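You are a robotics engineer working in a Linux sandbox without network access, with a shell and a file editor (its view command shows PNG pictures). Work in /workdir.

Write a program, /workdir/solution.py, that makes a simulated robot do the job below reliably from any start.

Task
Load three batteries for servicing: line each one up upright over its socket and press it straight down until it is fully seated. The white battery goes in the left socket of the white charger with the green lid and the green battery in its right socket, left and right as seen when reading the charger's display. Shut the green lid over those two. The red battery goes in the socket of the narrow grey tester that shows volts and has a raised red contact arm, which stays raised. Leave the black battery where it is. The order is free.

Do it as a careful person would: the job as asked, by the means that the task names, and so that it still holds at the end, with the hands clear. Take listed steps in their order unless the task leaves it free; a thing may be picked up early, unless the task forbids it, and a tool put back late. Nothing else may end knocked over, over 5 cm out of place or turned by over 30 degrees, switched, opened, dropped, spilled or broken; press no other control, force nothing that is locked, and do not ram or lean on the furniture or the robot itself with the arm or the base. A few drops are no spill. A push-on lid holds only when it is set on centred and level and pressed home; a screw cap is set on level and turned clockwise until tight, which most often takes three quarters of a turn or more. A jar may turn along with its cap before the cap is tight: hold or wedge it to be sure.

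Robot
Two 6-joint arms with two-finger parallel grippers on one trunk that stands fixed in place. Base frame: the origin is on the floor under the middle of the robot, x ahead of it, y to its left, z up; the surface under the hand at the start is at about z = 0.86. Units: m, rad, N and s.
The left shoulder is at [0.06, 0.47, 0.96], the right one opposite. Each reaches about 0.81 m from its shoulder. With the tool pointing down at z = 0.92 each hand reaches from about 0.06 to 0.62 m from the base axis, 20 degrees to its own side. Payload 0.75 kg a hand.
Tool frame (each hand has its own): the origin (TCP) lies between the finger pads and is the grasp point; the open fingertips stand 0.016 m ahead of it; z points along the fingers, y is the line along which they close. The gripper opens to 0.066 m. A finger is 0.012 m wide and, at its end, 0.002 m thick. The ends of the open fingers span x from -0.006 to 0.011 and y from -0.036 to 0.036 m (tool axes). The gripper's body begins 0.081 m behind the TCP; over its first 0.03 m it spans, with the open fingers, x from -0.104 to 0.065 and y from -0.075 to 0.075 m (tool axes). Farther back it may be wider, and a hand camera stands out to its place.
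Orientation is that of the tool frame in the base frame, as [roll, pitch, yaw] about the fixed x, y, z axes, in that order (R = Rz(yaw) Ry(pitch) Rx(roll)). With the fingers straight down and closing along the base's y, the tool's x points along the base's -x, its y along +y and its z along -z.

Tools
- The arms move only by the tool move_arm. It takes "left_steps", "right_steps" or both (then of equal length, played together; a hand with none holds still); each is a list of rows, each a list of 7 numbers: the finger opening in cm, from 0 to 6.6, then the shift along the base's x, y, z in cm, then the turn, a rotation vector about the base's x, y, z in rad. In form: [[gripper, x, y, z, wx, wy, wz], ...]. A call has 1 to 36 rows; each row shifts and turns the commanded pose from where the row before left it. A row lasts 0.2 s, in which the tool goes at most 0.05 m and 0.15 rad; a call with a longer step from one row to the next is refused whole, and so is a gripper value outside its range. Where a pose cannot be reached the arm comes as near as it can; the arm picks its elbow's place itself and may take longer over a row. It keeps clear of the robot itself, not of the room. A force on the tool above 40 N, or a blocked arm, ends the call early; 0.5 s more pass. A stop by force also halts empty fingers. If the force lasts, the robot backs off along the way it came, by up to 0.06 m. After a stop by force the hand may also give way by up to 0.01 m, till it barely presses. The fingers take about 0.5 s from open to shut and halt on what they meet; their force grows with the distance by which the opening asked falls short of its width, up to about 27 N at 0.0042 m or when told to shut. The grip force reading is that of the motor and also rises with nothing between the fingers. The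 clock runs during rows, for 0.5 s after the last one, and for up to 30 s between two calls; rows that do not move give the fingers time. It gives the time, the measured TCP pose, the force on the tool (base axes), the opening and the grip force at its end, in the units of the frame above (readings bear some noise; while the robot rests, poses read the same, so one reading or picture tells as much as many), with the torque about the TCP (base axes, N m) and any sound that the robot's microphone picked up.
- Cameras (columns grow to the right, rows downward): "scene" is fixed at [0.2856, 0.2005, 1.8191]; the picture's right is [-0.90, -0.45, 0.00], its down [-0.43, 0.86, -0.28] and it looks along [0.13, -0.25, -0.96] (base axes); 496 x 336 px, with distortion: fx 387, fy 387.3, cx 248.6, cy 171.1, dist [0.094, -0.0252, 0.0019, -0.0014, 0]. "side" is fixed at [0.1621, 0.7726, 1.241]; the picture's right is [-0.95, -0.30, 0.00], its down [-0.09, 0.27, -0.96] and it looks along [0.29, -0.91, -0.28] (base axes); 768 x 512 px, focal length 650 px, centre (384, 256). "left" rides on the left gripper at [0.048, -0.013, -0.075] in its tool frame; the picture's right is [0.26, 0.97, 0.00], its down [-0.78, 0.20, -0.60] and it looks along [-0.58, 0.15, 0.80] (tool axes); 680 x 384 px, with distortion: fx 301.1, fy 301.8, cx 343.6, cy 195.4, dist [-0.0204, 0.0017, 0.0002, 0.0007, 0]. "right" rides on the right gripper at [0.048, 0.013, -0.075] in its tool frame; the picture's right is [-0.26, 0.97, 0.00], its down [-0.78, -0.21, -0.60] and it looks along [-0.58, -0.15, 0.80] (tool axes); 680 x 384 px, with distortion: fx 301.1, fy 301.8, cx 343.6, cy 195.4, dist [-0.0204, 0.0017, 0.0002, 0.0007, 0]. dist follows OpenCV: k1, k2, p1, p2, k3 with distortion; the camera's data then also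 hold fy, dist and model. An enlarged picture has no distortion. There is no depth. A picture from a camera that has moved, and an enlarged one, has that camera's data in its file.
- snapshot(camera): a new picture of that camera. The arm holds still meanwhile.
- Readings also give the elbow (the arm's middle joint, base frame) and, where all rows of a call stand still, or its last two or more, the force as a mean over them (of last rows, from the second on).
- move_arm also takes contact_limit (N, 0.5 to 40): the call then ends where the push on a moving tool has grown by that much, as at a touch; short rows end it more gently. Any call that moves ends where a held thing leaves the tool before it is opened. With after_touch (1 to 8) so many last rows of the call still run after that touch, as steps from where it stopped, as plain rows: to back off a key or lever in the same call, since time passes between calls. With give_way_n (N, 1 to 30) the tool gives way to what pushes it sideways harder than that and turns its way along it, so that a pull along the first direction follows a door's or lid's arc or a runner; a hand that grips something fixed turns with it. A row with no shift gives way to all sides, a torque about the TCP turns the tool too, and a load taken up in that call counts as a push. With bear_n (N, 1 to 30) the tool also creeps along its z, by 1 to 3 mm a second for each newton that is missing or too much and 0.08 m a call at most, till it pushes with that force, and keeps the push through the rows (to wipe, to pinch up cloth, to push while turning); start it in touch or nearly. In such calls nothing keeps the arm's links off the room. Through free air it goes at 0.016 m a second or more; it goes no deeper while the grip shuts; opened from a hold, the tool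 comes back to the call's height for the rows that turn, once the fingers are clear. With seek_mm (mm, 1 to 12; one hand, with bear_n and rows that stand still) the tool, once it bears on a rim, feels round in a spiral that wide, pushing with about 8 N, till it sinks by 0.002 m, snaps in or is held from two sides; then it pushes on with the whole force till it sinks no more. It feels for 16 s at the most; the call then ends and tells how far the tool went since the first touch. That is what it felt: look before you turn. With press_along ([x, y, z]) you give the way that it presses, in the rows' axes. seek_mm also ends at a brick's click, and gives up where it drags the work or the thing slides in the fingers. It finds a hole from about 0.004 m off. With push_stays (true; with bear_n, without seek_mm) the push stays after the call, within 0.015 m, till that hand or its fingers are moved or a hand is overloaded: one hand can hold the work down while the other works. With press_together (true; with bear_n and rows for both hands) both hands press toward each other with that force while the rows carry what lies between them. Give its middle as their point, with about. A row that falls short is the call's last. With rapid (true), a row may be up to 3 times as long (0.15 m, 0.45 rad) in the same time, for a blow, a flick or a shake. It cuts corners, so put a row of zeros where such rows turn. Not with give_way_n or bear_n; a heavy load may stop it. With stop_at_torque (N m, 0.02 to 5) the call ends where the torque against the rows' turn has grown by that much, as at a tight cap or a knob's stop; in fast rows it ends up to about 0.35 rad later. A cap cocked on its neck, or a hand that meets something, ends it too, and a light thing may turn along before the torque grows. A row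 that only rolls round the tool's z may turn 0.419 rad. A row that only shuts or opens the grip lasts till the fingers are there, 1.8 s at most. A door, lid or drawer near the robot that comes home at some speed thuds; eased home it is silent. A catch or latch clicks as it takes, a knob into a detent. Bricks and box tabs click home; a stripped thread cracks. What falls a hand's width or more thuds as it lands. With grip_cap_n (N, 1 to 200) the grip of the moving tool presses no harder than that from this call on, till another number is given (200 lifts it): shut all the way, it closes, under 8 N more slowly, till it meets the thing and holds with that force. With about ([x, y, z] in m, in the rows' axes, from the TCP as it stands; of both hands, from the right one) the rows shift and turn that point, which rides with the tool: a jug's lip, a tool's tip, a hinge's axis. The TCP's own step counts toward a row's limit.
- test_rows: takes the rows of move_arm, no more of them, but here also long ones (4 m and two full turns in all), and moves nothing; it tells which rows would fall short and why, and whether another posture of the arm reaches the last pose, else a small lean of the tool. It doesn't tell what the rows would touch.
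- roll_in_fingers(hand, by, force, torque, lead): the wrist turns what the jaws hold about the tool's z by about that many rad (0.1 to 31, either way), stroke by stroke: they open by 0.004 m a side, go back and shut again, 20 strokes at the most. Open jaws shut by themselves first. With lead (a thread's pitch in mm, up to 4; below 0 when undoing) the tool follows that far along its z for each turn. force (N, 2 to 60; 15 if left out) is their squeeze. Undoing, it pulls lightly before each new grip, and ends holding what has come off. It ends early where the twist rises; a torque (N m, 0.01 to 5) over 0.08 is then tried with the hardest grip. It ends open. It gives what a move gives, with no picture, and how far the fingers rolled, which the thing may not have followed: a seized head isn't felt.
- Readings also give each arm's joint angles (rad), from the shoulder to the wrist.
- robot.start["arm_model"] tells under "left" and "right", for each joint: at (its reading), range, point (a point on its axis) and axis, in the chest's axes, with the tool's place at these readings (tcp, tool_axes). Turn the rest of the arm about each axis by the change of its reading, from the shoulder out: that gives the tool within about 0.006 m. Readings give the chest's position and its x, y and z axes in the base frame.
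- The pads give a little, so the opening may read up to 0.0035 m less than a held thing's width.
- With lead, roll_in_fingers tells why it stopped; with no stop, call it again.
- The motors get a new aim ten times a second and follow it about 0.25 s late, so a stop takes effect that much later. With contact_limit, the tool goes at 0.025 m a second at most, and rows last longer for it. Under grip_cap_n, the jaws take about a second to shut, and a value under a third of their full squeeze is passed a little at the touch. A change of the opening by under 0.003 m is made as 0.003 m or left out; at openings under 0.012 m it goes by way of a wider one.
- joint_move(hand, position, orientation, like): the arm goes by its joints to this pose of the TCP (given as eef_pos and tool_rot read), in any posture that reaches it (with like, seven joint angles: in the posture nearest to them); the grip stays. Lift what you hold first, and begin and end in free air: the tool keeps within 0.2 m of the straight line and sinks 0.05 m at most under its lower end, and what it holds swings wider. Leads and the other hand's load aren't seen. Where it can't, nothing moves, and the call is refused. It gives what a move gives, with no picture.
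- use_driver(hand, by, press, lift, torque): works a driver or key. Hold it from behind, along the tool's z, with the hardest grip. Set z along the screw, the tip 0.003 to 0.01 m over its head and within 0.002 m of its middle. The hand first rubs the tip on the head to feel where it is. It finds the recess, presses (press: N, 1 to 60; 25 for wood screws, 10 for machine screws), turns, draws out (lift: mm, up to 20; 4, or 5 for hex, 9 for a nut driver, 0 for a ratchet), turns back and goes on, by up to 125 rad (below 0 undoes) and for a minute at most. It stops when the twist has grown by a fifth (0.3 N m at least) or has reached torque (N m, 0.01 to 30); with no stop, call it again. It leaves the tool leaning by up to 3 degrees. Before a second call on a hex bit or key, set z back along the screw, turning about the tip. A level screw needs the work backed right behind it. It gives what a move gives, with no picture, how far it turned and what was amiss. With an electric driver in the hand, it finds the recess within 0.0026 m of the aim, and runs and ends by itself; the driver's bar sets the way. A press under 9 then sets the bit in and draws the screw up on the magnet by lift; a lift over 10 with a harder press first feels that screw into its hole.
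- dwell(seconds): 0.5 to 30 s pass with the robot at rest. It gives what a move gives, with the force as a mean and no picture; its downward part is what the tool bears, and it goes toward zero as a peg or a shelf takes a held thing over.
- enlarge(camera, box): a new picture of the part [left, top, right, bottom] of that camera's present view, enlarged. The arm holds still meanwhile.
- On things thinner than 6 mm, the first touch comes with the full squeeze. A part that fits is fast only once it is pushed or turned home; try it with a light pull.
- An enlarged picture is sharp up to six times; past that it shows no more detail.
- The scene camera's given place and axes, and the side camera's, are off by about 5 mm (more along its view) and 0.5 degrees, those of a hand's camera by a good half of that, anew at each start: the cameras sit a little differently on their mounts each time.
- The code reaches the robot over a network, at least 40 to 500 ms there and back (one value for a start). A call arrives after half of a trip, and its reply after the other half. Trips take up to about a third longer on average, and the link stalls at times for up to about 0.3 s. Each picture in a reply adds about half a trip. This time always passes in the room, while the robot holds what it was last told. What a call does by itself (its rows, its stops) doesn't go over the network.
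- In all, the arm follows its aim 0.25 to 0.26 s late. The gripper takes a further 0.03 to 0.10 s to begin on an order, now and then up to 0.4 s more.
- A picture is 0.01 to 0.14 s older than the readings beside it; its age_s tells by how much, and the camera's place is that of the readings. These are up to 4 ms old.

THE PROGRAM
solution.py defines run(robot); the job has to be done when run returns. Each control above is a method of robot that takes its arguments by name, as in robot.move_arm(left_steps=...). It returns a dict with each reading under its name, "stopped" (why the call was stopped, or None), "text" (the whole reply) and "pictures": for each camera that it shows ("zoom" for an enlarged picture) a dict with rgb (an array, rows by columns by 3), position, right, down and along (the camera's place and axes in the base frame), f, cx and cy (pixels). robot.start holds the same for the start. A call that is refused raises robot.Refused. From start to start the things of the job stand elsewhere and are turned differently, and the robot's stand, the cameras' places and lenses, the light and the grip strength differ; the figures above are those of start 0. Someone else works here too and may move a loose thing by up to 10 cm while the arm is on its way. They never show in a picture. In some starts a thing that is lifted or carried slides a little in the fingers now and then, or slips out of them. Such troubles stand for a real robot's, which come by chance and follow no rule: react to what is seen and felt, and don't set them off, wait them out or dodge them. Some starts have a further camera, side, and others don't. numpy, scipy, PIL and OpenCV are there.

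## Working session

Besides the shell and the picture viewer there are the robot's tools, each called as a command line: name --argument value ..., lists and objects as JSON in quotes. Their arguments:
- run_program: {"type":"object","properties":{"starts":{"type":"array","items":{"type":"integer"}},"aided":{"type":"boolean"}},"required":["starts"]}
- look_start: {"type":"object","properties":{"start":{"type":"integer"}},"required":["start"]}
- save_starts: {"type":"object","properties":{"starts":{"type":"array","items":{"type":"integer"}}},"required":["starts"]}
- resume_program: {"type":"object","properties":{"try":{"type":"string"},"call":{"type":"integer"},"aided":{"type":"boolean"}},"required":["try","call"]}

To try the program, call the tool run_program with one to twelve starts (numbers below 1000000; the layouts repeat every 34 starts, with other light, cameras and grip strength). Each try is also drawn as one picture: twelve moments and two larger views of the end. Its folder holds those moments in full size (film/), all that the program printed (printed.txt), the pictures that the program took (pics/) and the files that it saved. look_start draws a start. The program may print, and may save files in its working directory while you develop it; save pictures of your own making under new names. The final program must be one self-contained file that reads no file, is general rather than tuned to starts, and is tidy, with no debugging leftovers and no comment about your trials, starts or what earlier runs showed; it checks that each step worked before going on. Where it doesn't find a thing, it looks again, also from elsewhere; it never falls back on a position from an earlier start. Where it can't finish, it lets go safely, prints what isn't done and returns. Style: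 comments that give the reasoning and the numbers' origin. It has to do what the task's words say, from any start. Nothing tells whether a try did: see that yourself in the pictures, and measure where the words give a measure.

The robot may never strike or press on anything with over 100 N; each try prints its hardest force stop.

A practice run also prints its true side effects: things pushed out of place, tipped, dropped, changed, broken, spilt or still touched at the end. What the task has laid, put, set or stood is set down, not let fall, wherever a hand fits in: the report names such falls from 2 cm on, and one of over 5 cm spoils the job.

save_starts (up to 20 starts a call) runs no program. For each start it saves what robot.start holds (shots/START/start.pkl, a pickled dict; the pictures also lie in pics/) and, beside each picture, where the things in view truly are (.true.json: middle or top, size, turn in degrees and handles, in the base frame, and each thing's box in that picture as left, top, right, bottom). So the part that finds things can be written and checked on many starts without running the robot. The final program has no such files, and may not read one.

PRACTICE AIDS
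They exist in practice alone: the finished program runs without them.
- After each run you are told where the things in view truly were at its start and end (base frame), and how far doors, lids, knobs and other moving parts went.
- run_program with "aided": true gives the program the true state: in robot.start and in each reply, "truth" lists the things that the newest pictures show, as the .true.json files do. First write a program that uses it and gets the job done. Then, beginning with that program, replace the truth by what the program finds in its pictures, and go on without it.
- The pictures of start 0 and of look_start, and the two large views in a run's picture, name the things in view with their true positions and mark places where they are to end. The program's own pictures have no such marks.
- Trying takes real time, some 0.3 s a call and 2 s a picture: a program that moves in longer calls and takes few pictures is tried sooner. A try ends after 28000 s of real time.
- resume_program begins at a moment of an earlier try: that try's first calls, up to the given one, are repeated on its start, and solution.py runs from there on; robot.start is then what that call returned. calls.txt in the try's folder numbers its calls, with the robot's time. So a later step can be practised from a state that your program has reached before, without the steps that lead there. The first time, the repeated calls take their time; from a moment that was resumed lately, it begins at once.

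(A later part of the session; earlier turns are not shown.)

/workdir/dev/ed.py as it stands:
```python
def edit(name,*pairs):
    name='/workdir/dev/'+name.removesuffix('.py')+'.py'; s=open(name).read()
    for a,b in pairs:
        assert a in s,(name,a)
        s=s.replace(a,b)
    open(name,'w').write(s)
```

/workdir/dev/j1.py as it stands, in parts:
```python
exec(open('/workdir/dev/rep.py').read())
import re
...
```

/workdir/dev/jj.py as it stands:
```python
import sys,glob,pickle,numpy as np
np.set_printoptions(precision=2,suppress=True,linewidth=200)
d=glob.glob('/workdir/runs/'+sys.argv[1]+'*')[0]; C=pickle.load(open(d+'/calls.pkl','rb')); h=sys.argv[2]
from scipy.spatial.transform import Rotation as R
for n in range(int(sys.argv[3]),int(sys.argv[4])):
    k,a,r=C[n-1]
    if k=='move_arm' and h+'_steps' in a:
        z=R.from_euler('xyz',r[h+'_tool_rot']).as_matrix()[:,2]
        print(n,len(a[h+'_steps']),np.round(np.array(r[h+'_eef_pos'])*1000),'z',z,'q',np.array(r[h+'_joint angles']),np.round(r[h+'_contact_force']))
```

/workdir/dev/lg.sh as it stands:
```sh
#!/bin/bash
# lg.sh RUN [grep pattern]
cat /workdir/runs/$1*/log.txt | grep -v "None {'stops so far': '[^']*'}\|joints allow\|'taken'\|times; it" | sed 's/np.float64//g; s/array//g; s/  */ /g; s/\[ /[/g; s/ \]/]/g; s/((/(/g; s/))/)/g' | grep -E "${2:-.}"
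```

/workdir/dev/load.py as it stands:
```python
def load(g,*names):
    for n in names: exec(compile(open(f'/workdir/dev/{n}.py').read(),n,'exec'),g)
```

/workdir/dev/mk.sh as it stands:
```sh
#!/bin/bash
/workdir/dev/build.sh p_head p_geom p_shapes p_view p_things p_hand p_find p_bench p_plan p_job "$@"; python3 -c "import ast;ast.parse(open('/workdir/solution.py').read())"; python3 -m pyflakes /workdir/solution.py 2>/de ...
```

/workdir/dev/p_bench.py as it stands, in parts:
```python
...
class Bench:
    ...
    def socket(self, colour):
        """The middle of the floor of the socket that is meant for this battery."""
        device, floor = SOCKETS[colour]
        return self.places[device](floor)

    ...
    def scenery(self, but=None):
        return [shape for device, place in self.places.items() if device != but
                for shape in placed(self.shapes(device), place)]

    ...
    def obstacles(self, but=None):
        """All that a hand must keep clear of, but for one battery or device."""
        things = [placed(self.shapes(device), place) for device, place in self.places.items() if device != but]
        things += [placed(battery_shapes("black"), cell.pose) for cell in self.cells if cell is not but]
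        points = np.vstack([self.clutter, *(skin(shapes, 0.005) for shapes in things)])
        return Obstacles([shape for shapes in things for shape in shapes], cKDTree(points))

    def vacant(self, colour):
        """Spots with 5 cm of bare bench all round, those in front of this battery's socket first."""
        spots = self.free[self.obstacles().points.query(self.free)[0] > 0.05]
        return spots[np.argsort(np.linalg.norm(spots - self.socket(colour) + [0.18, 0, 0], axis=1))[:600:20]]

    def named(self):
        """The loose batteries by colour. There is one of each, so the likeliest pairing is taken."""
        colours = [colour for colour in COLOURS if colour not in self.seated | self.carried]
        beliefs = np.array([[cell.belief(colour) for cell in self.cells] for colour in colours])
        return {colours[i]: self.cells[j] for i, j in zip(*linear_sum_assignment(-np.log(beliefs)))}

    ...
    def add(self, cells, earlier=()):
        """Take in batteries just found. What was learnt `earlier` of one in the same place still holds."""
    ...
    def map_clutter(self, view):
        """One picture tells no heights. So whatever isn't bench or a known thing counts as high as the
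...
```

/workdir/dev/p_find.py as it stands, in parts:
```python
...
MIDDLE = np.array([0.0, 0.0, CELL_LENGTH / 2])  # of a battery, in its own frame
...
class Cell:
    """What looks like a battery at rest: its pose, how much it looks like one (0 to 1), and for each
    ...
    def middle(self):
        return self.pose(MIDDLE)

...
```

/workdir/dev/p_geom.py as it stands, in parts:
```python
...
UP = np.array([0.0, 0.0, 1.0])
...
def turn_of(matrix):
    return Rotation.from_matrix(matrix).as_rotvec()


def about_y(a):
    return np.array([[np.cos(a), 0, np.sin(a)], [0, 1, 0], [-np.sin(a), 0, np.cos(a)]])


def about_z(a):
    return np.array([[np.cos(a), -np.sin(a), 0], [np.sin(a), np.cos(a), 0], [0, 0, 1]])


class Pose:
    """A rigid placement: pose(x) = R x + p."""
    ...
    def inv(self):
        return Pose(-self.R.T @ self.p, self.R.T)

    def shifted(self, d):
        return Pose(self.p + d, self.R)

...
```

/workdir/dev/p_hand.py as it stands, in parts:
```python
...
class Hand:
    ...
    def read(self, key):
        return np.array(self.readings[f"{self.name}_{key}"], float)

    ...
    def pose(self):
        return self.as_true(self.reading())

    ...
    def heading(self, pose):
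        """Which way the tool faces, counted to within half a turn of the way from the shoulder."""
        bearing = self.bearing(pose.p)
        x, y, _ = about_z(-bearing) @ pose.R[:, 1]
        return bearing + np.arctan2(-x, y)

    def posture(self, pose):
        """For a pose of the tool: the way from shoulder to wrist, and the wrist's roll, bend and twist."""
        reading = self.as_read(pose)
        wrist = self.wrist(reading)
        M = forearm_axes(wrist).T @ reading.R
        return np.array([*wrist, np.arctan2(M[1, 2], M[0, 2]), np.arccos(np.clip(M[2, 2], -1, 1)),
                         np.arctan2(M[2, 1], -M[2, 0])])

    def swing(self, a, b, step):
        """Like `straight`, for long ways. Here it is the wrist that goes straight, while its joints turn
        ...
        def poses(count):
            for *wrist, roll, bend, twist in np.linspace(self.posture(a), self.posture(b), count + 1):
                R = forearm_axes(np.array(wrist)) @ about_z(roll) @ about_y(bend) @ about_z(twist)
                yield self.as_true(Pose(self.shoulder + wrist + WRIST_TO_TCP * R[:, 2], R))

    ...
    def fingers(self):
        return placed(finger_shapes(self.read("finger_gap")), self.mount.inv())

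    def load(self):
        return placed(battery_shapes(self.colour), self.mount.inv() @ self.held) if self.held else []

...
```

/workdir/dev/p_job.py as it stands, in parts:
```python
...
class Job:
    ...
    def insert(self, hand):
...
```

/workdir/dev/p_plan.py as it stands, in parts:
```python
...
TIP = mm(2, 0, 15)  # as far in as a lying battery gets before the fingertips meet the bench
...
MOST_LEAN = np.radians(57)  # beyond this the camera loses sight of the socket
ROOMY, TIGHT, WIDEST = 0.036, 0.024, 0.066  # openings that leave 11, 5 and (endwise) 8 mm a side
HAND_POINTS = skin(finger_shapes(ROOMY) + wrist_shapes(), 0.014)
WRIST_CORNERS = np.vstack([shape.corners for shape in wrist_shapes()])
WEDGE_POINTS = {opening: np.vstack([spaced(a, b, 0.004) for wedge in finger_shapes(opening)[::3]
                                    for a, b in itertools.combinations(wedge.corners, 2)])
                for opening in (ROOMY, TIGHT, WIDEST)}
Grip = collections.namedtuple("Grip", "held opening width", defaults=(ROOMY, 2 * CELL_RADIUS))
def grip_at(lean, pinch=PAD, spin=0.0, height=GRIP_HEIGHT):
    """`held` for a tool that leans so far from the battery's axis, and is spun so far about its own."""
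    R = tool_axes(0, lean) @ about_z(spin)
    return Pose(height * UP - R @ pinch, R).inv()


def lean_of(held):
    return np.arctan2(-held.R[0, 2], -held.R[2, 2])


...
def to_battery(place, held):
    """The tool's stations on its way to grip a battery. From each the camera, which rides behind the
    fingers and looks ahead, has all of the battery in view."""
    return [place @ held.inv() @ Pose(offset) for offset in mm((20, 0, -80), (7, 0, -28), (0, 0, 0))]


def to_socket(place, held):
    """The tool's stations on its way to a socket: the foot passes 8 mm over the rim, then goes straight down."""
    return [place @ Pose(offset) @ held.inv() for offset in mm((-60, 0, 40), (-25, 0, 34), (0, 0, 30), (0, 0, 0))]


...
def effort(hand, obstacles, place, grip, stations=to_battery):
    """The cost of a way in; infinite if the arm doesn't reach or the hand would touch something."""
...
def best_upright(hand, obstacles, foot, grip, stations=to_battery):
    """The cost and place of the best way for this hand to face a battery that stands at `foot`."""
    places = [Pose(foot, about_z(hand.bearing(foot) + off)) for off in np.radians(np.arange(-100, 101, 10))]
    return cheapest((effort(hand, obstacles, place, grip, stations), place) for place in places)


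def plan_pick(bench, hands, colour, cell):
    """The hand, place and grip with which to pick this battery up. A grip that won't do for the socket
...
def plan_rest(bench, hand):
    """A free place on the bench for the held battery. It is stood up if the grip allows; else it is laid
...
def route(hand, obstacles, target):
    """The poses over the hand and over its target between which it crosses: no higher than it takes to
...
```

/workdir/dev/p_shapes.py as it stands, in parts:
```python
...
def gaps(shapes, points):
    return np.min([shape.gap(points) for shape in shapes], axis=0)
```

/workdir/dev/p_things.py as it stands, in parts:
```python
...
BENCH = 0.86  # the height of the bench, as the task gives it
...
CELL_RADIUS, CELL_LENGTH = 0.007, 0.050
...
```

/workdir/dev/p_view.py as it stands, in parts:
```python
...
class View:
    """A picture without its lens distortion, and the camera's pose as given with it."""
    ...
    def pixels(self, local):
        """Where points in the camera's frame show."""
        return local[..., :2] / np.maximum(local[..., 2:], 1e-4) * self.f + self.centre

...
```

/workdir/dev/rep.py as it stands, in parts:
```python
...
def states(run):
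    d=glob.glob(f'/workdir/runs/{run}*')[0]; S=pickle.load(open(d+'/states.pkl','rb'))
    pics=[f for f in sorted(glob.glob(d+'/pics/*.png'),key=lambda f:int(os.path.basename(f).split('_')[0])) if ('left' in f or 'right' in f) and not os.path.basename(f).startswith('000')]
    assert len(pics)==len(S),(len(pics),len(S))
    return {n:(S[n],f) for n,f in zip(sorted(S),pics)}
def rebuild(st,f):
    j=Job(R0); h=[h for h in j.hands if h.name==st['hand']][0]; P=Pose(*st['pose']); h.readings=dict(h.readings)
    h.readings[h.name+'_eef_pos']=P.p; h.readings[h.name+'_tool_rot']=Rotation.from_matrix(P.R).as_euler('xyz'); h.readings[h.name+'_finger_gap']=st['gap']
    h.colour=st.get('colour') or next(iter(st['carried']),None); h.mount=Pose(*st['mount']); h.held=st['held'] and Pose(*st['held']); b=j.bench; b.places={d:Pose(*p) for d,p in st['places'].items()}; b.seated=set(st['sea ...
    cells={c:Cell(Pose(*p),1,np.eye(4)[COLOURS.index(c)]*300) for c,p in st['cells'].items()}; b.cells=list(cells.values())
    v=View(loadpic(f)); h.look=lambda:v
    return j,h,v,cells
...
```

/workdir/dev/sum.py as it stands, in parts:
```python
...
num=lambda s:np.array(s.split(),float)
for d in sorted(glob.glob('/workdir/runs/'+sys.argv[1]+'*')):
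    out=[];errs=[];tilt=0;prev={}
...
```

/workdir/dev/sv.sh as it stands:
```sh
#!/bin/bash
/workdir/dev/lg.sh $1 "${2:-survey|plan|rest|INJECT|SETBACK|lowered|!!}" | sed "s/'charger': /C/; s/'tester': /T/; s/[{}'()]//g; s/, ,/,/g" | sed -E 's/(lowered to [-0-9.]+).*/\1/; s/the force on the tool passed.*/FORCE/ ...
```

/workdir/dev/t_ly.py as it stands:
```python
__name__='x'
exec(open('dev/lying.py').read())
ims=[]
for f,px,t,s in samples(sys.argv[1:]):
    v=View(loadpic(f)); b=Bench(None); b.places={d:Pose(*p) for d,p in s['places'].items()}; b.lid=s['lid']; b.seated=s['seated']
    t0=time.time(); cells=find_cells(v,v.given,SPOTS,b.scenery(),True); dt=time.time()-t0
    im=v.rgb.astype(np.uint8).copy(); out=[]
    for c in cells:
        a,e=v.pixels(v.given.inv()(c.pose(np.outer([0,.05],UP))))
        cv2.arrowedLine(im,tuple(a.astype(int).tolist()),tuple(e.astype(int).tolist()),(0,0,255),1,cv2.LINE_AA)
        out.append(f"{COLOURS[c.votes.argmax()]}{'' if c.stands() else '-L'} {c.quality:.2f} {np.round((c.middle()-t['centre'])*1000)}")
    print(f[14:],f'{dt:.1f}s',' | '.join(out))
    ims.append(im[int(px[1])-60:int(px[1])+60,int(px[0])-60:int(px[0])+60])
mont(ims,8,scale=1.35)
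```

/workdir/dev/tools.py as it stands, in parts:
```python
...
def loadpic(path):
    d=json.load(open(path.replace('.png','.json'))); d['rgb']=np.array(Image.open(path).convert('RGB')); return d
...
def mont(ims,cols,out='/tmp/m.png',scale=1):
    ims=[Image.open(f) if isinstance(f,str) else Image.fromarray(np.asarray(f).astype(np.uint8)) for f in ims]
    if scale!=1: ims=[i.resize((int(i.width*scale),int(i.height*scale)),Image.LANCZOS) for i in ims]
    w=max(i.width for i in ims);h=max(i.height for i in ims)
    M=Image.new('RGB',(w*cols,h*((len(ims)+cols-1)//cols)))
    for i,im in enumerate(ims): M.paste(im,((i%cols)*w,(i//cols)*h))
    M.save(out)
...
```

```bash
cd /workdir; python3 - <<'E'
import sys; sys.path.insert(0,'dev')
from ed import edit
edit('p_plan',('Grip(grip_at(lean), TIGHT), to_socket','Grip(grip_at(lean)), to_socket'),
('''    if not np.isfinite(cost) or poses[-1](WRIST_CORNERS)[:, 2].min() < BENCH + 0.03 or fingers[:, 2].min() < BENCH - 0.001:
        return np.inf
''','''    lowest = min(poses[-1](WRIST_CORNERS)[:, 2].min() - 0.03, fingers[:, 2].min() + 0.003)
    if not np.isfinite(cost) or lowest < BENCH:
        return np.inf
'''))
edit('p_job',('Grip(hand.held, TIGHT), to_socket','Grip(hand.held), to_socket'))
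E
cat > dev/t_plan2.py <<'E'
exec(open('/workdir/dev/rep.py').read())
def bench_of(d,k=1):
    F=sorted(glob.glob(d+'/pics/*scene.png'),key=lambda f:int(os.path.basename(f).split('_')[0]))
    st=list(pickle.load(open(d+'/states.pkl','rb')).values())[0]; j,h,v,c=rebuild(st,F[k]); j.bench.map_clutter(v); return j
def room(B,cell,poses,op): return gaps(B.obstacles(but=cell).shapes,np.vstack([p(WEDGE_POINTS[op]) for p in poses[-2:]])).min()*1000
def put(hand,P):
    hand.readings=dict(hand.readings); hand.readings[hand.name+'_eef_pos']=P.p; hand.readings[hand.name+'_tool_rot']=Rotation.from_matrix(P.R).as_euler('xyz')
def check_route(hand,B,a,b):
    put(hand,a); c=route(hand,B.obstacles(),b); sw=hand.swing(*c,.04); P=np.array([hand.posture(p) for p in sw])
    st=max(max(np.linalg.norm(q.p-p.p),np.linalg.norm(turn_of(q.R@p.R.T))/3) for p,q in zip([c[0]]+sw,sw))
    pts=HAND_POINTS
    return f"h{(c[1].p[2]-BENCH)*100:.0f} n{len(sw)} s{st:.3f} span{np.linalg.norm(P[:,:3],axis=1).max():.3f} b{P[:,4].min():.1f}-{P[:,4].max():.1f} d{B.obstacles().points.query([p(pts) for p in sw])[0].min()*1000:.0f}"
if sys.argv[1]=='std':
  for d in sorted(glob.glob('/workdir/runs/01[45]*')):
    j=bench_of(d); B=j.bench; o=[]
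    for col in ('white','green','red'):
        t=time.time(); cell=B.named()[col]; hand,place,g=plan_pick(B,j.hands,col,cell); tt=time.time()-t
        c,pl=best_upright(hand,B.obstacles(but=cell),B.socket(col),g,to_socket)
        r=f"{hand.name[0]}{np.degrees(lean_of(g.held)):.0f}/{np.degrees(hand.heading(place@g.held.inv())):.0f}>{np.degrees(hand.heading(pl@g.held.inv())):.0f} room {room(B,cell,to_battery(place,g.held),ROOMY):.0f},{room(B,cell,to_socket(pl,g.held),ROOMY):.0f}"
        B.cells.remove(cell); hand.held=g.held
        o.append(r+' '+check_route(hand,B,to_battery(place,g.held)[-1].shifted(.05*UP),to_socket(pl,g.held)[0])); hand.held=None
        B.seated.add(col)
    print(d[-8:],' | '.join(o),f'{tt:.1f}s',flush=True)
elif sys.argv[1]=='ly':
  j=bench_of(glob.glob('/workdir/runs/'+sys.argv[2]+'*')[0]); B=j.bench
  cell=B.named()['white']; B.cells.remove(cell); c=B.places['charger'].p; rng=np.random.default_rng(1); n=0
  while n<int(sys.argv[3]):
        xy=rng.uniform([-.25,-.16],[.05,.3]); a=rng.uniform(0,360)
        cell=Cell(Pose(c+[*xy,CELL_RADIUS],about_z(np.radians(a))@about_y(np.pi/2))@Pose(-MIDDLE),1,np.eye(4)[0]*300)
        dist=B.obstacles().points.query(cell.pose(np.outer([0.005,.025,.045],UP)))[0].min()
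        if dist<.006 or dist>.03 and rng.random()<.6 or gaps(B.scenery(),cell.middle()[None])[0]<0 or cell.middle()[0]<.31: continue
        n+=1; B.cells.append(cell); t=time.time(); o=f"{np.round(cell.middle()[:2],2)} {a:.0f} dist {dist*1000:.0f}"
        try:
            hand,place,g=plan_pick(B,j.hands,'white',cell); e=effort(hand,B.obstacles(but=cell),place,g); B.cells.remove(cell)
            o+=f" {hand.name[0]} lean {np.degrees(lean_of(g.held)):.0f} op {g.opening} at {g.held.inv()(TIP)[2]*1000:.0f} e{e:.0f}"
            hand.held,hand.colour=g.held,'white'; r=plan_rest(B,hand)
            o+=f" {'UP' if r.R[2,2]>.5 else 'lay'}({r.p[0]:.2f},{r.p[1]:.2f}) "+check_route(hand,B,to_battery(place,g.held)[-1].shifted(.05*UP),to_battery(r,g.held)[-1].shifted(.03*UP))
        except Setback as e:
            o+=f' {e}'
            if cell in B.cells: B.cells.remove(cell)
        for h in j.hands: h.held=None
        print(o,f'{time.time()-t:.0f}s',flush=True)
E
export OMP_NUM_THREADS=1; python3 dev/t_plan2.py std > /tmp/std.txt 2>&1 & python3 dev/t_plan2.py ly 015_start425 36 > /tmp/ly.txt 2>&1; wait; cat /tmp/std.txt /tmp/ly.txt; python3 dev/sum.py '01[45]' | grep -v "^ " | cut -c1-60
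```

```text
_start28 r45/17>6 room 34,11 h11 n3 s0.033 span0.543 b0.8-0.9 d68 | r35/27>12 room 34,10 h11 n3 s0.031 span0.522 b0.7-0.9 d47 | l25/65>-1 room 119,11 h11 n10 s0.040 span0.537 b1.2-1.4 d40 2.0s
4_start3 r45/11>11 room 20,11 h11 n3 s0.027 span0.541 b0.8-0.9 d66 | r30/-35>7 room 34,11 h11 n7 s0.036 span0.534 b1.0-1.3 d57 | l15/-22>-11 room 37,10 h11 n3 s0.036 span0.495 b1.1-1.2 d62 2.0s
4_start4 r30/25>4 room 23,11 h11 n4 s0.032 span0.533 b0.8-1.0 d69 | r20/14>-0 room 47,11 h11 n5 s0.037 span0.533 b1.0-1.2 d50 | l25/-40>-16 room 29,10 h11 n4 s0.038 span0.528 b0.9-1.1 d67 2.4s
4_start5 l40/-18>-11 room 20,10 h11 n2 s0.029 span0.537 b0.9-0.9 d68 | r45/143>11 room 34,10 h17 n27 s0.040 span0.578 b1.0-1.8 d56 | l15/-36>-6 room 23,11 h11 n5 s0.037 span0.472 b1.1-1.1 d45 2.0s
4_start6 r30/41>5 room 28,11 h11 n6 s0.036 span0.527 b0.8-1.0 d69 | r20/50>0 room 18,11 h11 n9 s0.036 span0.527 b0.9-1.2 d51 | l25/41>-17 room 102,10 h11 n9 s0.038 span0.522 b1.1-1.3 d58 2.9s
4_start8 r40/26>8 room 22,11 h11 n3 s0.037 span0.529 b0.7-0.9 d68 | r30/-48>4 room 74,11 h19 n8 s0.038 span0.557 b1.3-1.5 d44 | l15/-65>-13 room 21,10 h11 n9 s0.036 span0.525 b1.1-1.2 d65 2.9s
start109 r45/70>12 room 27,11 h15 n12 s0.038 span0.544 b0.7-0.9 d86 | r45/-70>8 room 73,11 h21 n12 s0.039 span0.564 b1.0-1.9 d49 | l15/-25>-11 room 27,10 h11 n3 s0.030 span0.488 b1.1-1.2 d65 2.8s
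start214 r45/-23>12 room 14,10 h13 n6 s0.038 span0.555 b0.9-1.5 d71 | r35/-64>8 room 72,11 h21 n11 s0.040 span0.567 b1.2-1.8 d53 | l15/-26>-10 room 50,10 h11 n4 s0.035 span0.485 b1.0-1.2 d65 2.6s
start320 r35/69>8 room 21,11 h13 n10 s0.037 span0.545 b0.9-1.0 d72 | r25/107>4 room 19,11 h13 n17 s0.038 span0.537 b1.2-1.2 d64 | l15/-25>-14 room 45,10 h11 n3 s0.039 span0.520 b1.1-1.2 d60 3.0s
_start39 l45/-9>-11 room 23,11 h11 n2 s0.029 span0.527 b0.8-0.9 d68 | r40/63>11 room 13,10 h13 n11 s0.037 span0.545 b0.6-1.0 d51 | l15/-46>-6 room 24,11 h11 n7 s0.035 span0.479 b1.1-1.1 d49 2.9s
start425 r35/42>8 room 31,11 h11 n6 s0.034 span0.528 b0.7-1.0 d68 | r25/116>4 room 21,11 h13 n18 s0.038 span0.531 b1.1-1.3 d67 | l15/-24>-15 room 72,10 h11 n4 s0.038 span0.519 b1.1-1.2 d65 2.8s
start531 r40/-3>8 room 23,11 h11 n3 s0.034 span0.529 b0.9-1.0 d66 | r30/3>4 room 17,11 h11 n4 s0.032 span0.524 b1.0-1.0 d64 | l15/-18>-13 room 69,10 h11 n5 s0.033 span0.522 b1.1-1.2 d61 2.7s
start638 r30/50>4 room 20,11 h13 n8 s0.036 span0.537 b0.8-1.1 d84 | r20/49>-0 room 18,11 h11 n9 s0.036 span0.531 b0.9-1.2 d47 | l25/21>-17 room 82,10 h11 n6 s0.037 span0.528 b1.1-1.1 d65 3.5s
start742 r45/18>6 room 34,11 h11 n3 s0.034 span0.540 b0.8-0.9 d68 | r35/27>2 room 34,11 h11 n5 s0.034 span0.536 b0.7-1.0 d47 | l20/-15>-21 room 136,10 h11 n6 s0.036 span0.520 b0.9-1.1 d65 2.2s
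start851 l45/-30>-11 room 32,11 h11 n3 s0.037 span0.525 b0.7-0.8 d68 | r45/17>11 room 68,10 h15 n5 s0.034 span0.539 b0.8-0.9 d39 | l15/-7>-6 room 83,11 h11 n5 s0.035 span0.459 b1.0-1.1 d62 1.6s
start961 r45/27>11 room 23,11 h11 n5 s0.032 span0.535 b0.7-0.8 d66 | r35/22>7 room 21,11 h11 n3 s0.030 span0.527 b0.8-1.0 d54 | l20/55>-21 room 110,10 h11 n12 s0.038 span0.472 b1.0-1.2 d44 1.5s
[0.45 0.18] 52 dist 46 l lean 60 op 0.036 at 43 e6 there is no free spot for the white battery 3s
[0.44 0.19] 346 dist 27 l lean 90 op 0.036 at 43 e0 there is no free spot for the white battery 3s
[0.37 0.12] 183 dist 12 l lean 60 op 0.036 at 43 e4 there is no free spot for the white battery 3s
[0.54 0.05] 283 dist 23 no hand reaches the white battery 0s
[0.35 0.11] 69 dist 21 l lean 45 op 0.066 at 25 e3 there is no free spot for the white battery 3s
[0.32 0.13] 310 dist 42 l lean 60 op 0.036 at 25 e4 there is no free spot for the white battery 3s
[ 0.44 -0.14] 3 dist 25 r lean 80 op 0.036 at 7 e0 there is no free spot for the white battery 4s
[ 0.38 -0.16] 230 dist 13 r lean -60 op 0.036 at 43 e4 there is no free spot for the white battery 4s
[0.44 0.15] 152 dist 27 l lean -60 op 0.036 at 43 e6 there is no free spot for the white battery 3s
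[ 0.47 -0.25] 242 dist 46 r lean -100 op 0.036 at 25 e0 there is no free spot for the white battery 3s
[ 0.41 -0.12] 249 dist 24 r lean -90 op 0.036 at 7 e0 there is no free spot for the white battery 3s
[ 0.46 -0.17] 359 dist 6 r lean 90 op 0.036 at 7 e0 there is no free spot for the white battery 3s
[ 0.33 -0.09] 152 dist 23 r lean 60 op 0.036 at 43 e2 there is no free spot for the white battery 3s
[0.55 0.07] 131 dist 21 no hand reaches the white battery 0s
[ 0.38 -0.12] 113 dist 12 r lean 60 op 0.024 at 43 e16 there is no free spot for the white battery 5s
[0.47 0.19] 279 dist 46 l lean 110 op 0.036 at 43 e1 there is no free spot for the white battery 4s
[ 0.44 -0.16] 48 dist 27 r lean 80 op 0.036 at 7 e1 there is no free spot for the white battery 5s
[ 0.55 -0.2 ] 264 dist 18 r lean -80 op 0.036 at 43 e0 there is no free spot for the white battery 5s
[ 0.35 -0.08] 83 dist 19 l lean 60 op 0.036 at 43 e3 there is no free spot for the white battery 4s
[ 0.45 -0.25] 178 dist 47 r lean -110 op 0.036 at 7 e0 there is no free spot for the white battery 5s
[ 0.36 -0.  ] 140 dist 32 l lean -60 op 0.036 at 43 e9 there is no free spot for the white battery 2s
[0.43 0.18] 343 dist 37 l lean 90 op 0.036 at 43 e0 there is no free spot for the white battery 2s
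[0.5  0.13] 338 dist 6 l lean 45 op 0.066 at 25 e24 there is no free spot for the white battery 2s
[ 0.38 -0.22] 267 dist 47 r lean -100 op 0.036 at 25 e0 there is no free spot for the white battery 3s
[ 0.48 -0.25] 155 dist 69 r lean 60 op 0.036 at 43 e8 there is no free spot for the white battery 4s
[ 0.36 -0.07] 167 dist 51 r lean 60 op 0.036 at 43 e6 there is no free spot for the white battery 4s
[ 0.33 -0.08] 122 dist 18 r lean 60 op 0.036 at 43 e1 there is no free spot for the white battery 4s
[0.57 0.02] 42 dist 22 r lean 120 op 0.036 at 7 e22 there is no free spot for the white battery 4s
[ 0.33 -0.05] 33 dist 61 r lean 80 op 0.036 at 25 e0 there is no free spot for the white battery 4s
[ 0.48 -0.25] 291 dist 62 r lean -100 op 0.036 at 7 e1 there is no free spot for the white battery 4s
[0.57 0.05] 249 dist 15 l lean 45 op 0.066 at 25 e49 there is no free spot for the white battery 3s
[ 0.34 -0.25] 24 dist 56 r lean 60 op 0.036 at 43 e10 there is no free spot for the white battery 4s
[0.49 0.17] 126 dist 44 l lean 60 op 0.036 at 25 e5 there is no free spot for the white battery 3s
[0.47 0.18] 165 dist 43 l lean -80 op 0.036 at 25 e0 there is no free spot for the white battery 3s
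[ 0.31 -0.08] 202 dist 37 r lean 60 op 0.036 at 43 e4 there is no free spot for the white battery 4s
[ 0.37 -0.08] 341 dist 47 r lean 60 op 0.036 at 43 e5 there is no free spot for the white battery 4s
014_start28 r45/17 r35/26 l25/65 maxerr 1.0 tilt 2
014_start3 r45/11 r35/-35 l15/-22 maxerr 2.4 tilt 2
014_start4 r30/25 r20/13 l25/-40 maxerr 5.0 tilt 2
014_start5 l40/-18 r45/143 l15/-36 maxerr 4.3 tilt 8
014_start6 r30/41 r20/50 l25/41 maxerr 1.3 tilt 2
014_start8 r40/26 r25/-48 l15/-65 maxerr 1.7 tilt 1
015_start109 r45/70 r45/-70 l15/-25 maxerr 1.6 tilt 1
015_start214 r45/-23 r35/-64 l15/-26 maxerr 1.5 tilt 2
015_start320 r35/69 r25/137 l15/-25 maxerr 1.6 tilt 2
015_start39 l45/-9 r40/63 l15/-46 maxerr 1.9 tilt 2
015_start425 r35/42 r25/136 l15/-24 maxerr 1.4 tilt 1
015_start531 r40/-3 r25/3 l15/-18 maxerr 4.5 tilt 3
015_start638 r30/50 r20/49 l25/21 maxerr 1.2 tilt 2
015_start742 r45/18 r35/27 l20/-15 maxerr 1.2 tilt 2
015_start851 l45/-30 r45/17 l15/-7 maxerr 2.4 tilt 2
015_start961 r45/27 r35/22 l20/55 maxerr 1.6 tilt 1
```

```bash
cd /workdir; cat > /tmp/a.py <<'E'
import sys; sys.argv=['','x']
exec(open('dev/t_plan2.py').read())
for d in sorted(glob.glob('/workdir/runs/01[45]*')):
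    j=bench_of(d); B=j.bench; print(d[-8:],len(B.free),len(B.clutter),len(B.vacant('white')),(B.obstacles().points.query(B.free)[0]>.05).sum())
j=bench_of('/workdir/runs/015_start425'); B=j.bench
v=View(loadpic(sorted(glob.glob('/workdir/runs/015_start425/pics/*scene.png'))[1])); im=cv2.resize(v.rgb.astype(np.uint8),None,fx=2,fy=2)
for P,c in((B.free,(0,255,0)),(B.clutter[B.clutter[:,2]<.87],(255,0,255))):
    for p in v.pixels(v.given.inv()(P)): cv2.circle(im,tuple((2*p).astype(int).tolist()),1,c,-1)
mont([im],1)
E
python3 /tmp/a.py
```

```text
_start28 2510 11176 30 1048
4_start3 3175 7081 30 1250
4_start4 3132 10434 30 1571
4_start5 2967 8004 30 1193
4_start6 3117 10133 30 1251
4_start8 2695 11499 30 1368
start109 3916 10092 30 2071
start214 4140 12097 30 2272
start320 2533 9057 30 1097
_start39 2035 8823 30 795
start425 3999 11304 30 2211
start531 2819 11446 30 1438
start638 2352 10274 30 1044
start742 3317 7191 30 1690
start851 3175 12964 30 1353
start961 3803 13762 30 1945
```

View /tmp/m.png

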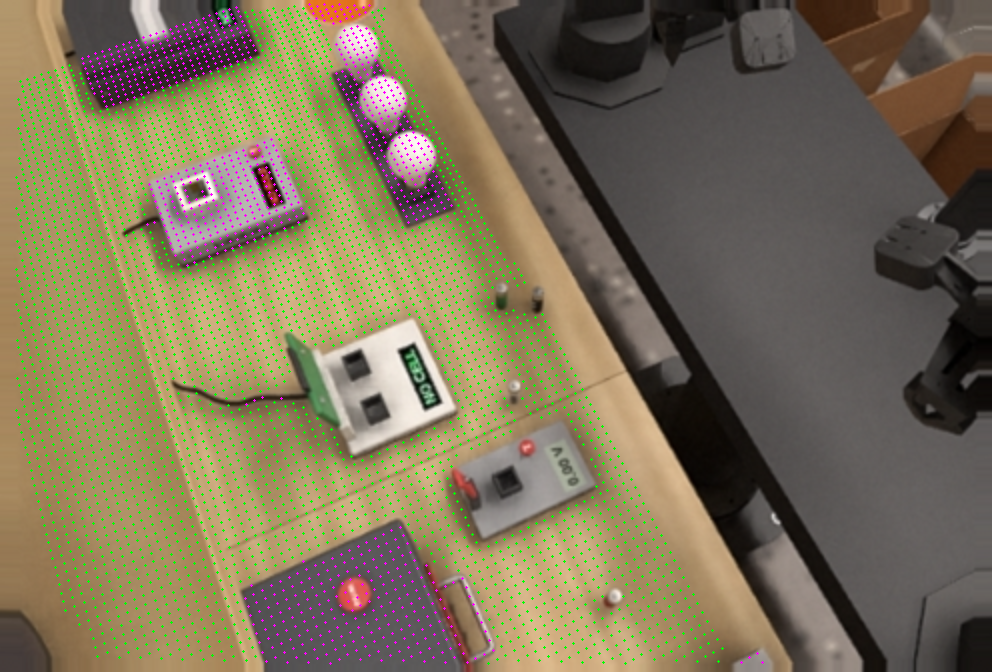

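```bash
cd /workdir; cat > /tmp/a.py <<'E'
import sys; sys.argv=['','x']
exec(open('dev/t_plan2.py').read())
j=bench_of('/workdir/runs/015_start425'); B=j.bench
print(B.vacant('white')[:,:2].T, B.socket('white'))
h=j.hands[0]; g=Grip(grip_at(np.radians(60),TIP))
print([round(best_upright(h,B.obstacles(),s,g)[0],1) for s in B.vacant('white')])
E
python3 /tmp/a.py
```

```text
[[ 0.38  0.34  0.43  0.39  0.34  0.36  0.42  0.48  0.55  0.54  0.54  0.36  0.49  0.6   0.65  0.61  0.67  0.52  0.68  0.5   0.48  0.67  0.49  0.48  0.61  0.48  0.72  0.48  0.73  0.34]
 [-0.08 -0.05 -0.15 -0.21 -0.22 -0.24 -0.25 -0.25 -0.22 -0.25 -0.26  0.18 -0.31 -0.23  0.   -0.24 -0.09 -0.33 -0.06 -0.35  0.22 -0.2  -0.37 -0.38 -0.31  0.25 -0.02  0.26 -0.02  0.28]] [ 0.5645 -0.0713  0.882 ]
[inf, inf, inf, inf, inf, inf, inf, inf, inf, inf, inf, inf, inf, inf, inf, inf, inf, inf, inf, inf, inf, inf, inf, inf, inf, inf, inf, inf, inf, inf]
```

```bash
cd /workdir; python3 - <<'E'
import sys; sys.path.insert(0,'dev')
from ed import edit
edit('p_plan',('''    lowest = min(poses[-1](WRIST_CORNERS)[:, 2].min() - 0.03, fingers[:, 2].min() + 0.003)
    if not np.isfinite(cost) or lowest < BENCH:
''','''    # The wrist keeps 12 mm off the bench; with the tool no flatter than 65 degrees the forearm stays high.
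    lowest = min(poses[-1](WRIST_CORNERS)[:, 2].min() - 0.012, fingers[:, 2].min() + 0.003)
    if not np.isfinite(cost) or lowest < BENCH or -poses[-1].R[2, 2] < np.cos(np.radians(65)):
'''),
('np.arange(50, 131, 10)), (0, np.pi),','np.arange(45, 136, 10)), (0, np.pi),'),
('12 if lean > MOST_LEAN + 0.1 or','12 if lean > MOST_LEAN or'),
('raising = Grip(grip_at(np.radians(50), TIP))','raising = Grip(grip_at(np.radians(55), TIP))'))
edit('p_bench',('[:600:20]','[:450:15]'))
E
export OMP_NUM_THREADS=1; python3 dev/t_plan2.py ly 015_start39 20 > /tmp/std.txt 2>&1 & python3 dev/t_plan2.py ly 015_start425 20 > /tmp/ly.txt 2>&1; wait; cat /tmp/std.txt /tmp/ly.txt
```

```text
[0.45 0.28] 52 dist 46 l lean 45 op 0.066 at 25 e0 lay(0.35,0.28) h11 n4 s0.035 span0.442 b1.2-1.3 d68 5s
[0.44 0.29] 346 dist 42 l lean 75 op 0.036 at 7 e0 lay(0.35,0.28) h11 n7 s0.037 span0.493 b1.4-1.6 d59 3s
[ 0.46 -0.03] 58 dist 14 r lean 115 op 0.036 at 7 e11 lay(0.49,-0.15) h21 n19 s0.039 span0.580 b1.4-1.9 d45 3s
[0.37 0.23] 183 dist 12 l lean 55 op 0.036 at 43 e4 UP(0.38,-0.15) h15 n28 s0.040 span0.577 b0.9-1.0 d37 2s
[0.54 0.15] 283 dist 21 l lean 95 op 0.024 at 43 e82 lay(0.35,0.28) h21 n16 s0.040 span0.573 b1.6-1.8 d58 3s
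[0.35 0.21] 69 dist 23 l lean 45 op 0.066 at 25 e2 lay(0.35,0.28) h11 n9 s0.037 span0.417 b0.8-1.3 d69 4s
[0.32 0.23] 310 dist 43 l lean 55 op 0.036 at 25 e7 UP(0.34,-0.10) h13 n17 s0.039 span0.533 b0.9-1.9 d41 5s
[ 0.44 -0.03] 3 dist 25 r lean 105 op 0.036 at 25 e0 lay(0.49,-0.13) h11 n10 s0.037 span0.580 b1.5-1.7 d35 7s
[0.54 0.28] 54 dist 10 l lean -105 op 0.036 at 25 e25 lay(0.39,0.31) h17 n26 s0.040 span0.563 b1.6-1.6 d45 7s
[0.44 0.25] 152 dist 27 l lean -55 op 0.036 at 43 e4 lay(0.48,0.35) h11 n13 s0.040 span0.422 b0.6-1.2 d57 4s
[ 0.47 -0.15] 242 dist 48 r lean -95 op 0.036 at 7 e1 lay(0.49,-0.13) h11 n9 s0.037 span0.580 b1.7-1.7 d35 3s
[0.54 0.25] 238 dist 6 l lean 55 op 0.036 at 43 e71 UP(0.38,-0.15) h21 n22 s0.040 span0.580 b1.0-1.8 d47 2s
[ 0.41 -0.01] 249 dist 27 l lean 115 op 0.036 at 25 e1 lay(0.35,0.28) h11 n26 s0.040 span0.572 b1.1-1.4 d49 4s
[ 0.46 -0.07] 359 dist 6 r lean 95 op 0.036 at 7 e0 lay(0.49,-0.13) h11 n9 s0.038 span0.580 b1.6-1.7 d36 3s
[0.34 0.01] 152 dist 21 l lean 55 op 0.036 at 43 e4 UP(0.38,-0.15) h13 n28 s0.039 span0.572 b0.8-0.9 d37 3s
[0.55 0.17] 131 dist 19 l lean -85 op 0.036 at 7 e105 lay(0.39,0.34) h19 n14 s0.040 span0.570 b1.5-1.7 d47 3s
[ 0.38 -0.02] 113 dist 17 l lean -45 op 0.036 at 43 e10 UP(0.42,0.27) h15 n23 s0.039 span0.479 b0.6-1.6 d38 3s
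[0.47 0.29] 279 dist 23 l lean 95 op 0.036 at 7 e1 lay(0.35,0.28) h11 n17 s0.040 span0.474 b1.2-1.3 d62 4s
[ 0.44 -0.06] 48 dist 27 r lean 95 op 0.036 at 25 e2 lay(0.49,-0.13) h11 n16 s0.039 span0.580 b1.6-1.7 d39 3s
[ 0.55 -0.1 ] 264 dist 18 r lean 55 op 0.036 at 43 e2 UP(0.34,0.06) h21 n22 s0.040 span0.571 b1.0-1.4 d43 2s
[0.45 0.18] 52 dist 46 l lean 55 op 0.036 at 43 e6 UP(0.42,-0.06) h17 n21 s0.039 span0.553 b0.8-1.7 d49 3s
[0.44 0.19] 346 dist 27 l lean 95 op 0.036 at 43 e0 lay(0.37,0.20) h11 n18 s0.039 span0.514 b1.3-1.4 d52 4s
[0.37 0.12] 183 dist 12 l lean 55 op 0.036 at 43 e4 UP(0.42,-0.06) h11 n24 s0.039 span0.512 b0.7-1.0 d51 3s
[0.54 0.05] 283 dist 23 no hand reaches the white battery 0s
[0.35 0.11] 69 dist 21 l lean 45 op 0.066 at 25 e3 lay(0.33,0.17) h11 n11 s0.039 span0.462 b0.8-1.3 d56 4s
[0.32 0.13] 310 dist 42 l lean 65 op 0.036 at 7 e0 lay(0.37,0.20) h11 n14 s0.039 span0.530 b1.4-1.8 d70 5s
[ 0.44 -0.14] 3 dist 25 r lean 85 op 0.036 at 25 e0 lay(0.41,-0.19) h11 n5 s0.039 span0.550 b1.5-1.6 d52 9s
[ 0.38 -0.16] 230 dist 13 r lean 55 op 0.036 at 43 e10 UP(0.35,0.18) h13 n29 s0.040 span0.569 b0.6-0.7 d37 3s
[0.44 0.15] 152 dist 27 l lean -55 op 0.036 at 43 e8 lay(0.47,0.18) h13 n18 s0.038 span0.514 b0.7-1.4 d37 2s
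[ 0.47 -0.25] 242 dist 46 r lean -95 op 0.036 at 7 e0 lay(0.40,-0.08) h11 n14 s0.039 span0.560 b1.6-1.6 d51 4s
[ 0.41 -0.12] 249 dist 24 r lean -95 op 0.036 at 7 e0 lay(0.40,-0.08) h11 n15 s0.039 span0.571 b1.6-1.7 d56 5s
[ 0.46 -0.17] 359 dist 6 r lean 85 op 0.036 at 7 e0 lay(0.41,-0.19) h11 n5 s0.034 span0.534 b1.4-1.5 d51 5s
[ 0.33 -0.09] 152 dist 23 r lean 55 op 0.036 at 43 e2 UP(0.35,0.18) h13 n20 s0.040 span0.569 b0.7-1.5 d71 3s
[0.55 0.07] 131 dist 21 no hand reaches the white battery 0s
[ 0.38 -0.12] 113 dist 12 l lean -45 op 0.036 at 43 e7 UP(0.35,0.18) h15 n21 s0.039 span0.531 b0.7-1.8 d55 2s
[0.47 0.19] 279 dist 46 l lean 105 op 0.036 at 43 e1 lay(0.33,0.17) h11 n18 s0.038 span0.510 b1.2-1.3 d40 3s
[ 0.44 -0.16] 48 dist 27 r lean 75 op 0.036 at 7 e1 lay(0.41,-0.19) h11 n12 s0.040 span0.562 b1.5-1.8 d45 4s
[ 0.55 -0.2 ] 264 dist 18 r lean -85 op 0.036 at 43 e0 lay(0.44,-0.07) h11 n18 s0.038 span0.579 b1.6-1.6 d59 5s
[ 0.35 -0.08] 83 dist 19 l lean -55 op 0.036 at 25 e0 lay(0.47,0.18) h11 n10 s0.036 span0.542 b1.1-1.3 d44 3s
[ 0.45 -0.25] 178 dist 47 r lean -105 op 0.036 at 7 e0 lay(0.40,-0.08) h11 n5 s0.039 span0.567 b1.6-1.7 d46 5s
```

```bash
cd /workdir; dev/mk.sh p_debug; python3 -c "
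import numpy as np
r=np.random.default_rng(5); print([int(l+34*r.integers(40,29000)) for l in [0,2,11,12,13,15,16,18,19,20,22,23,24,25,27,29,30,31,32,33]])"
```

```text
[661844, 793970, 23675, 796870, 462991, 508757, 621910, 282762, 965857, 54454, 275014, 378851, 563778, 403571, 130417, 45963, 2376, 49399, 147898, 985217]
```

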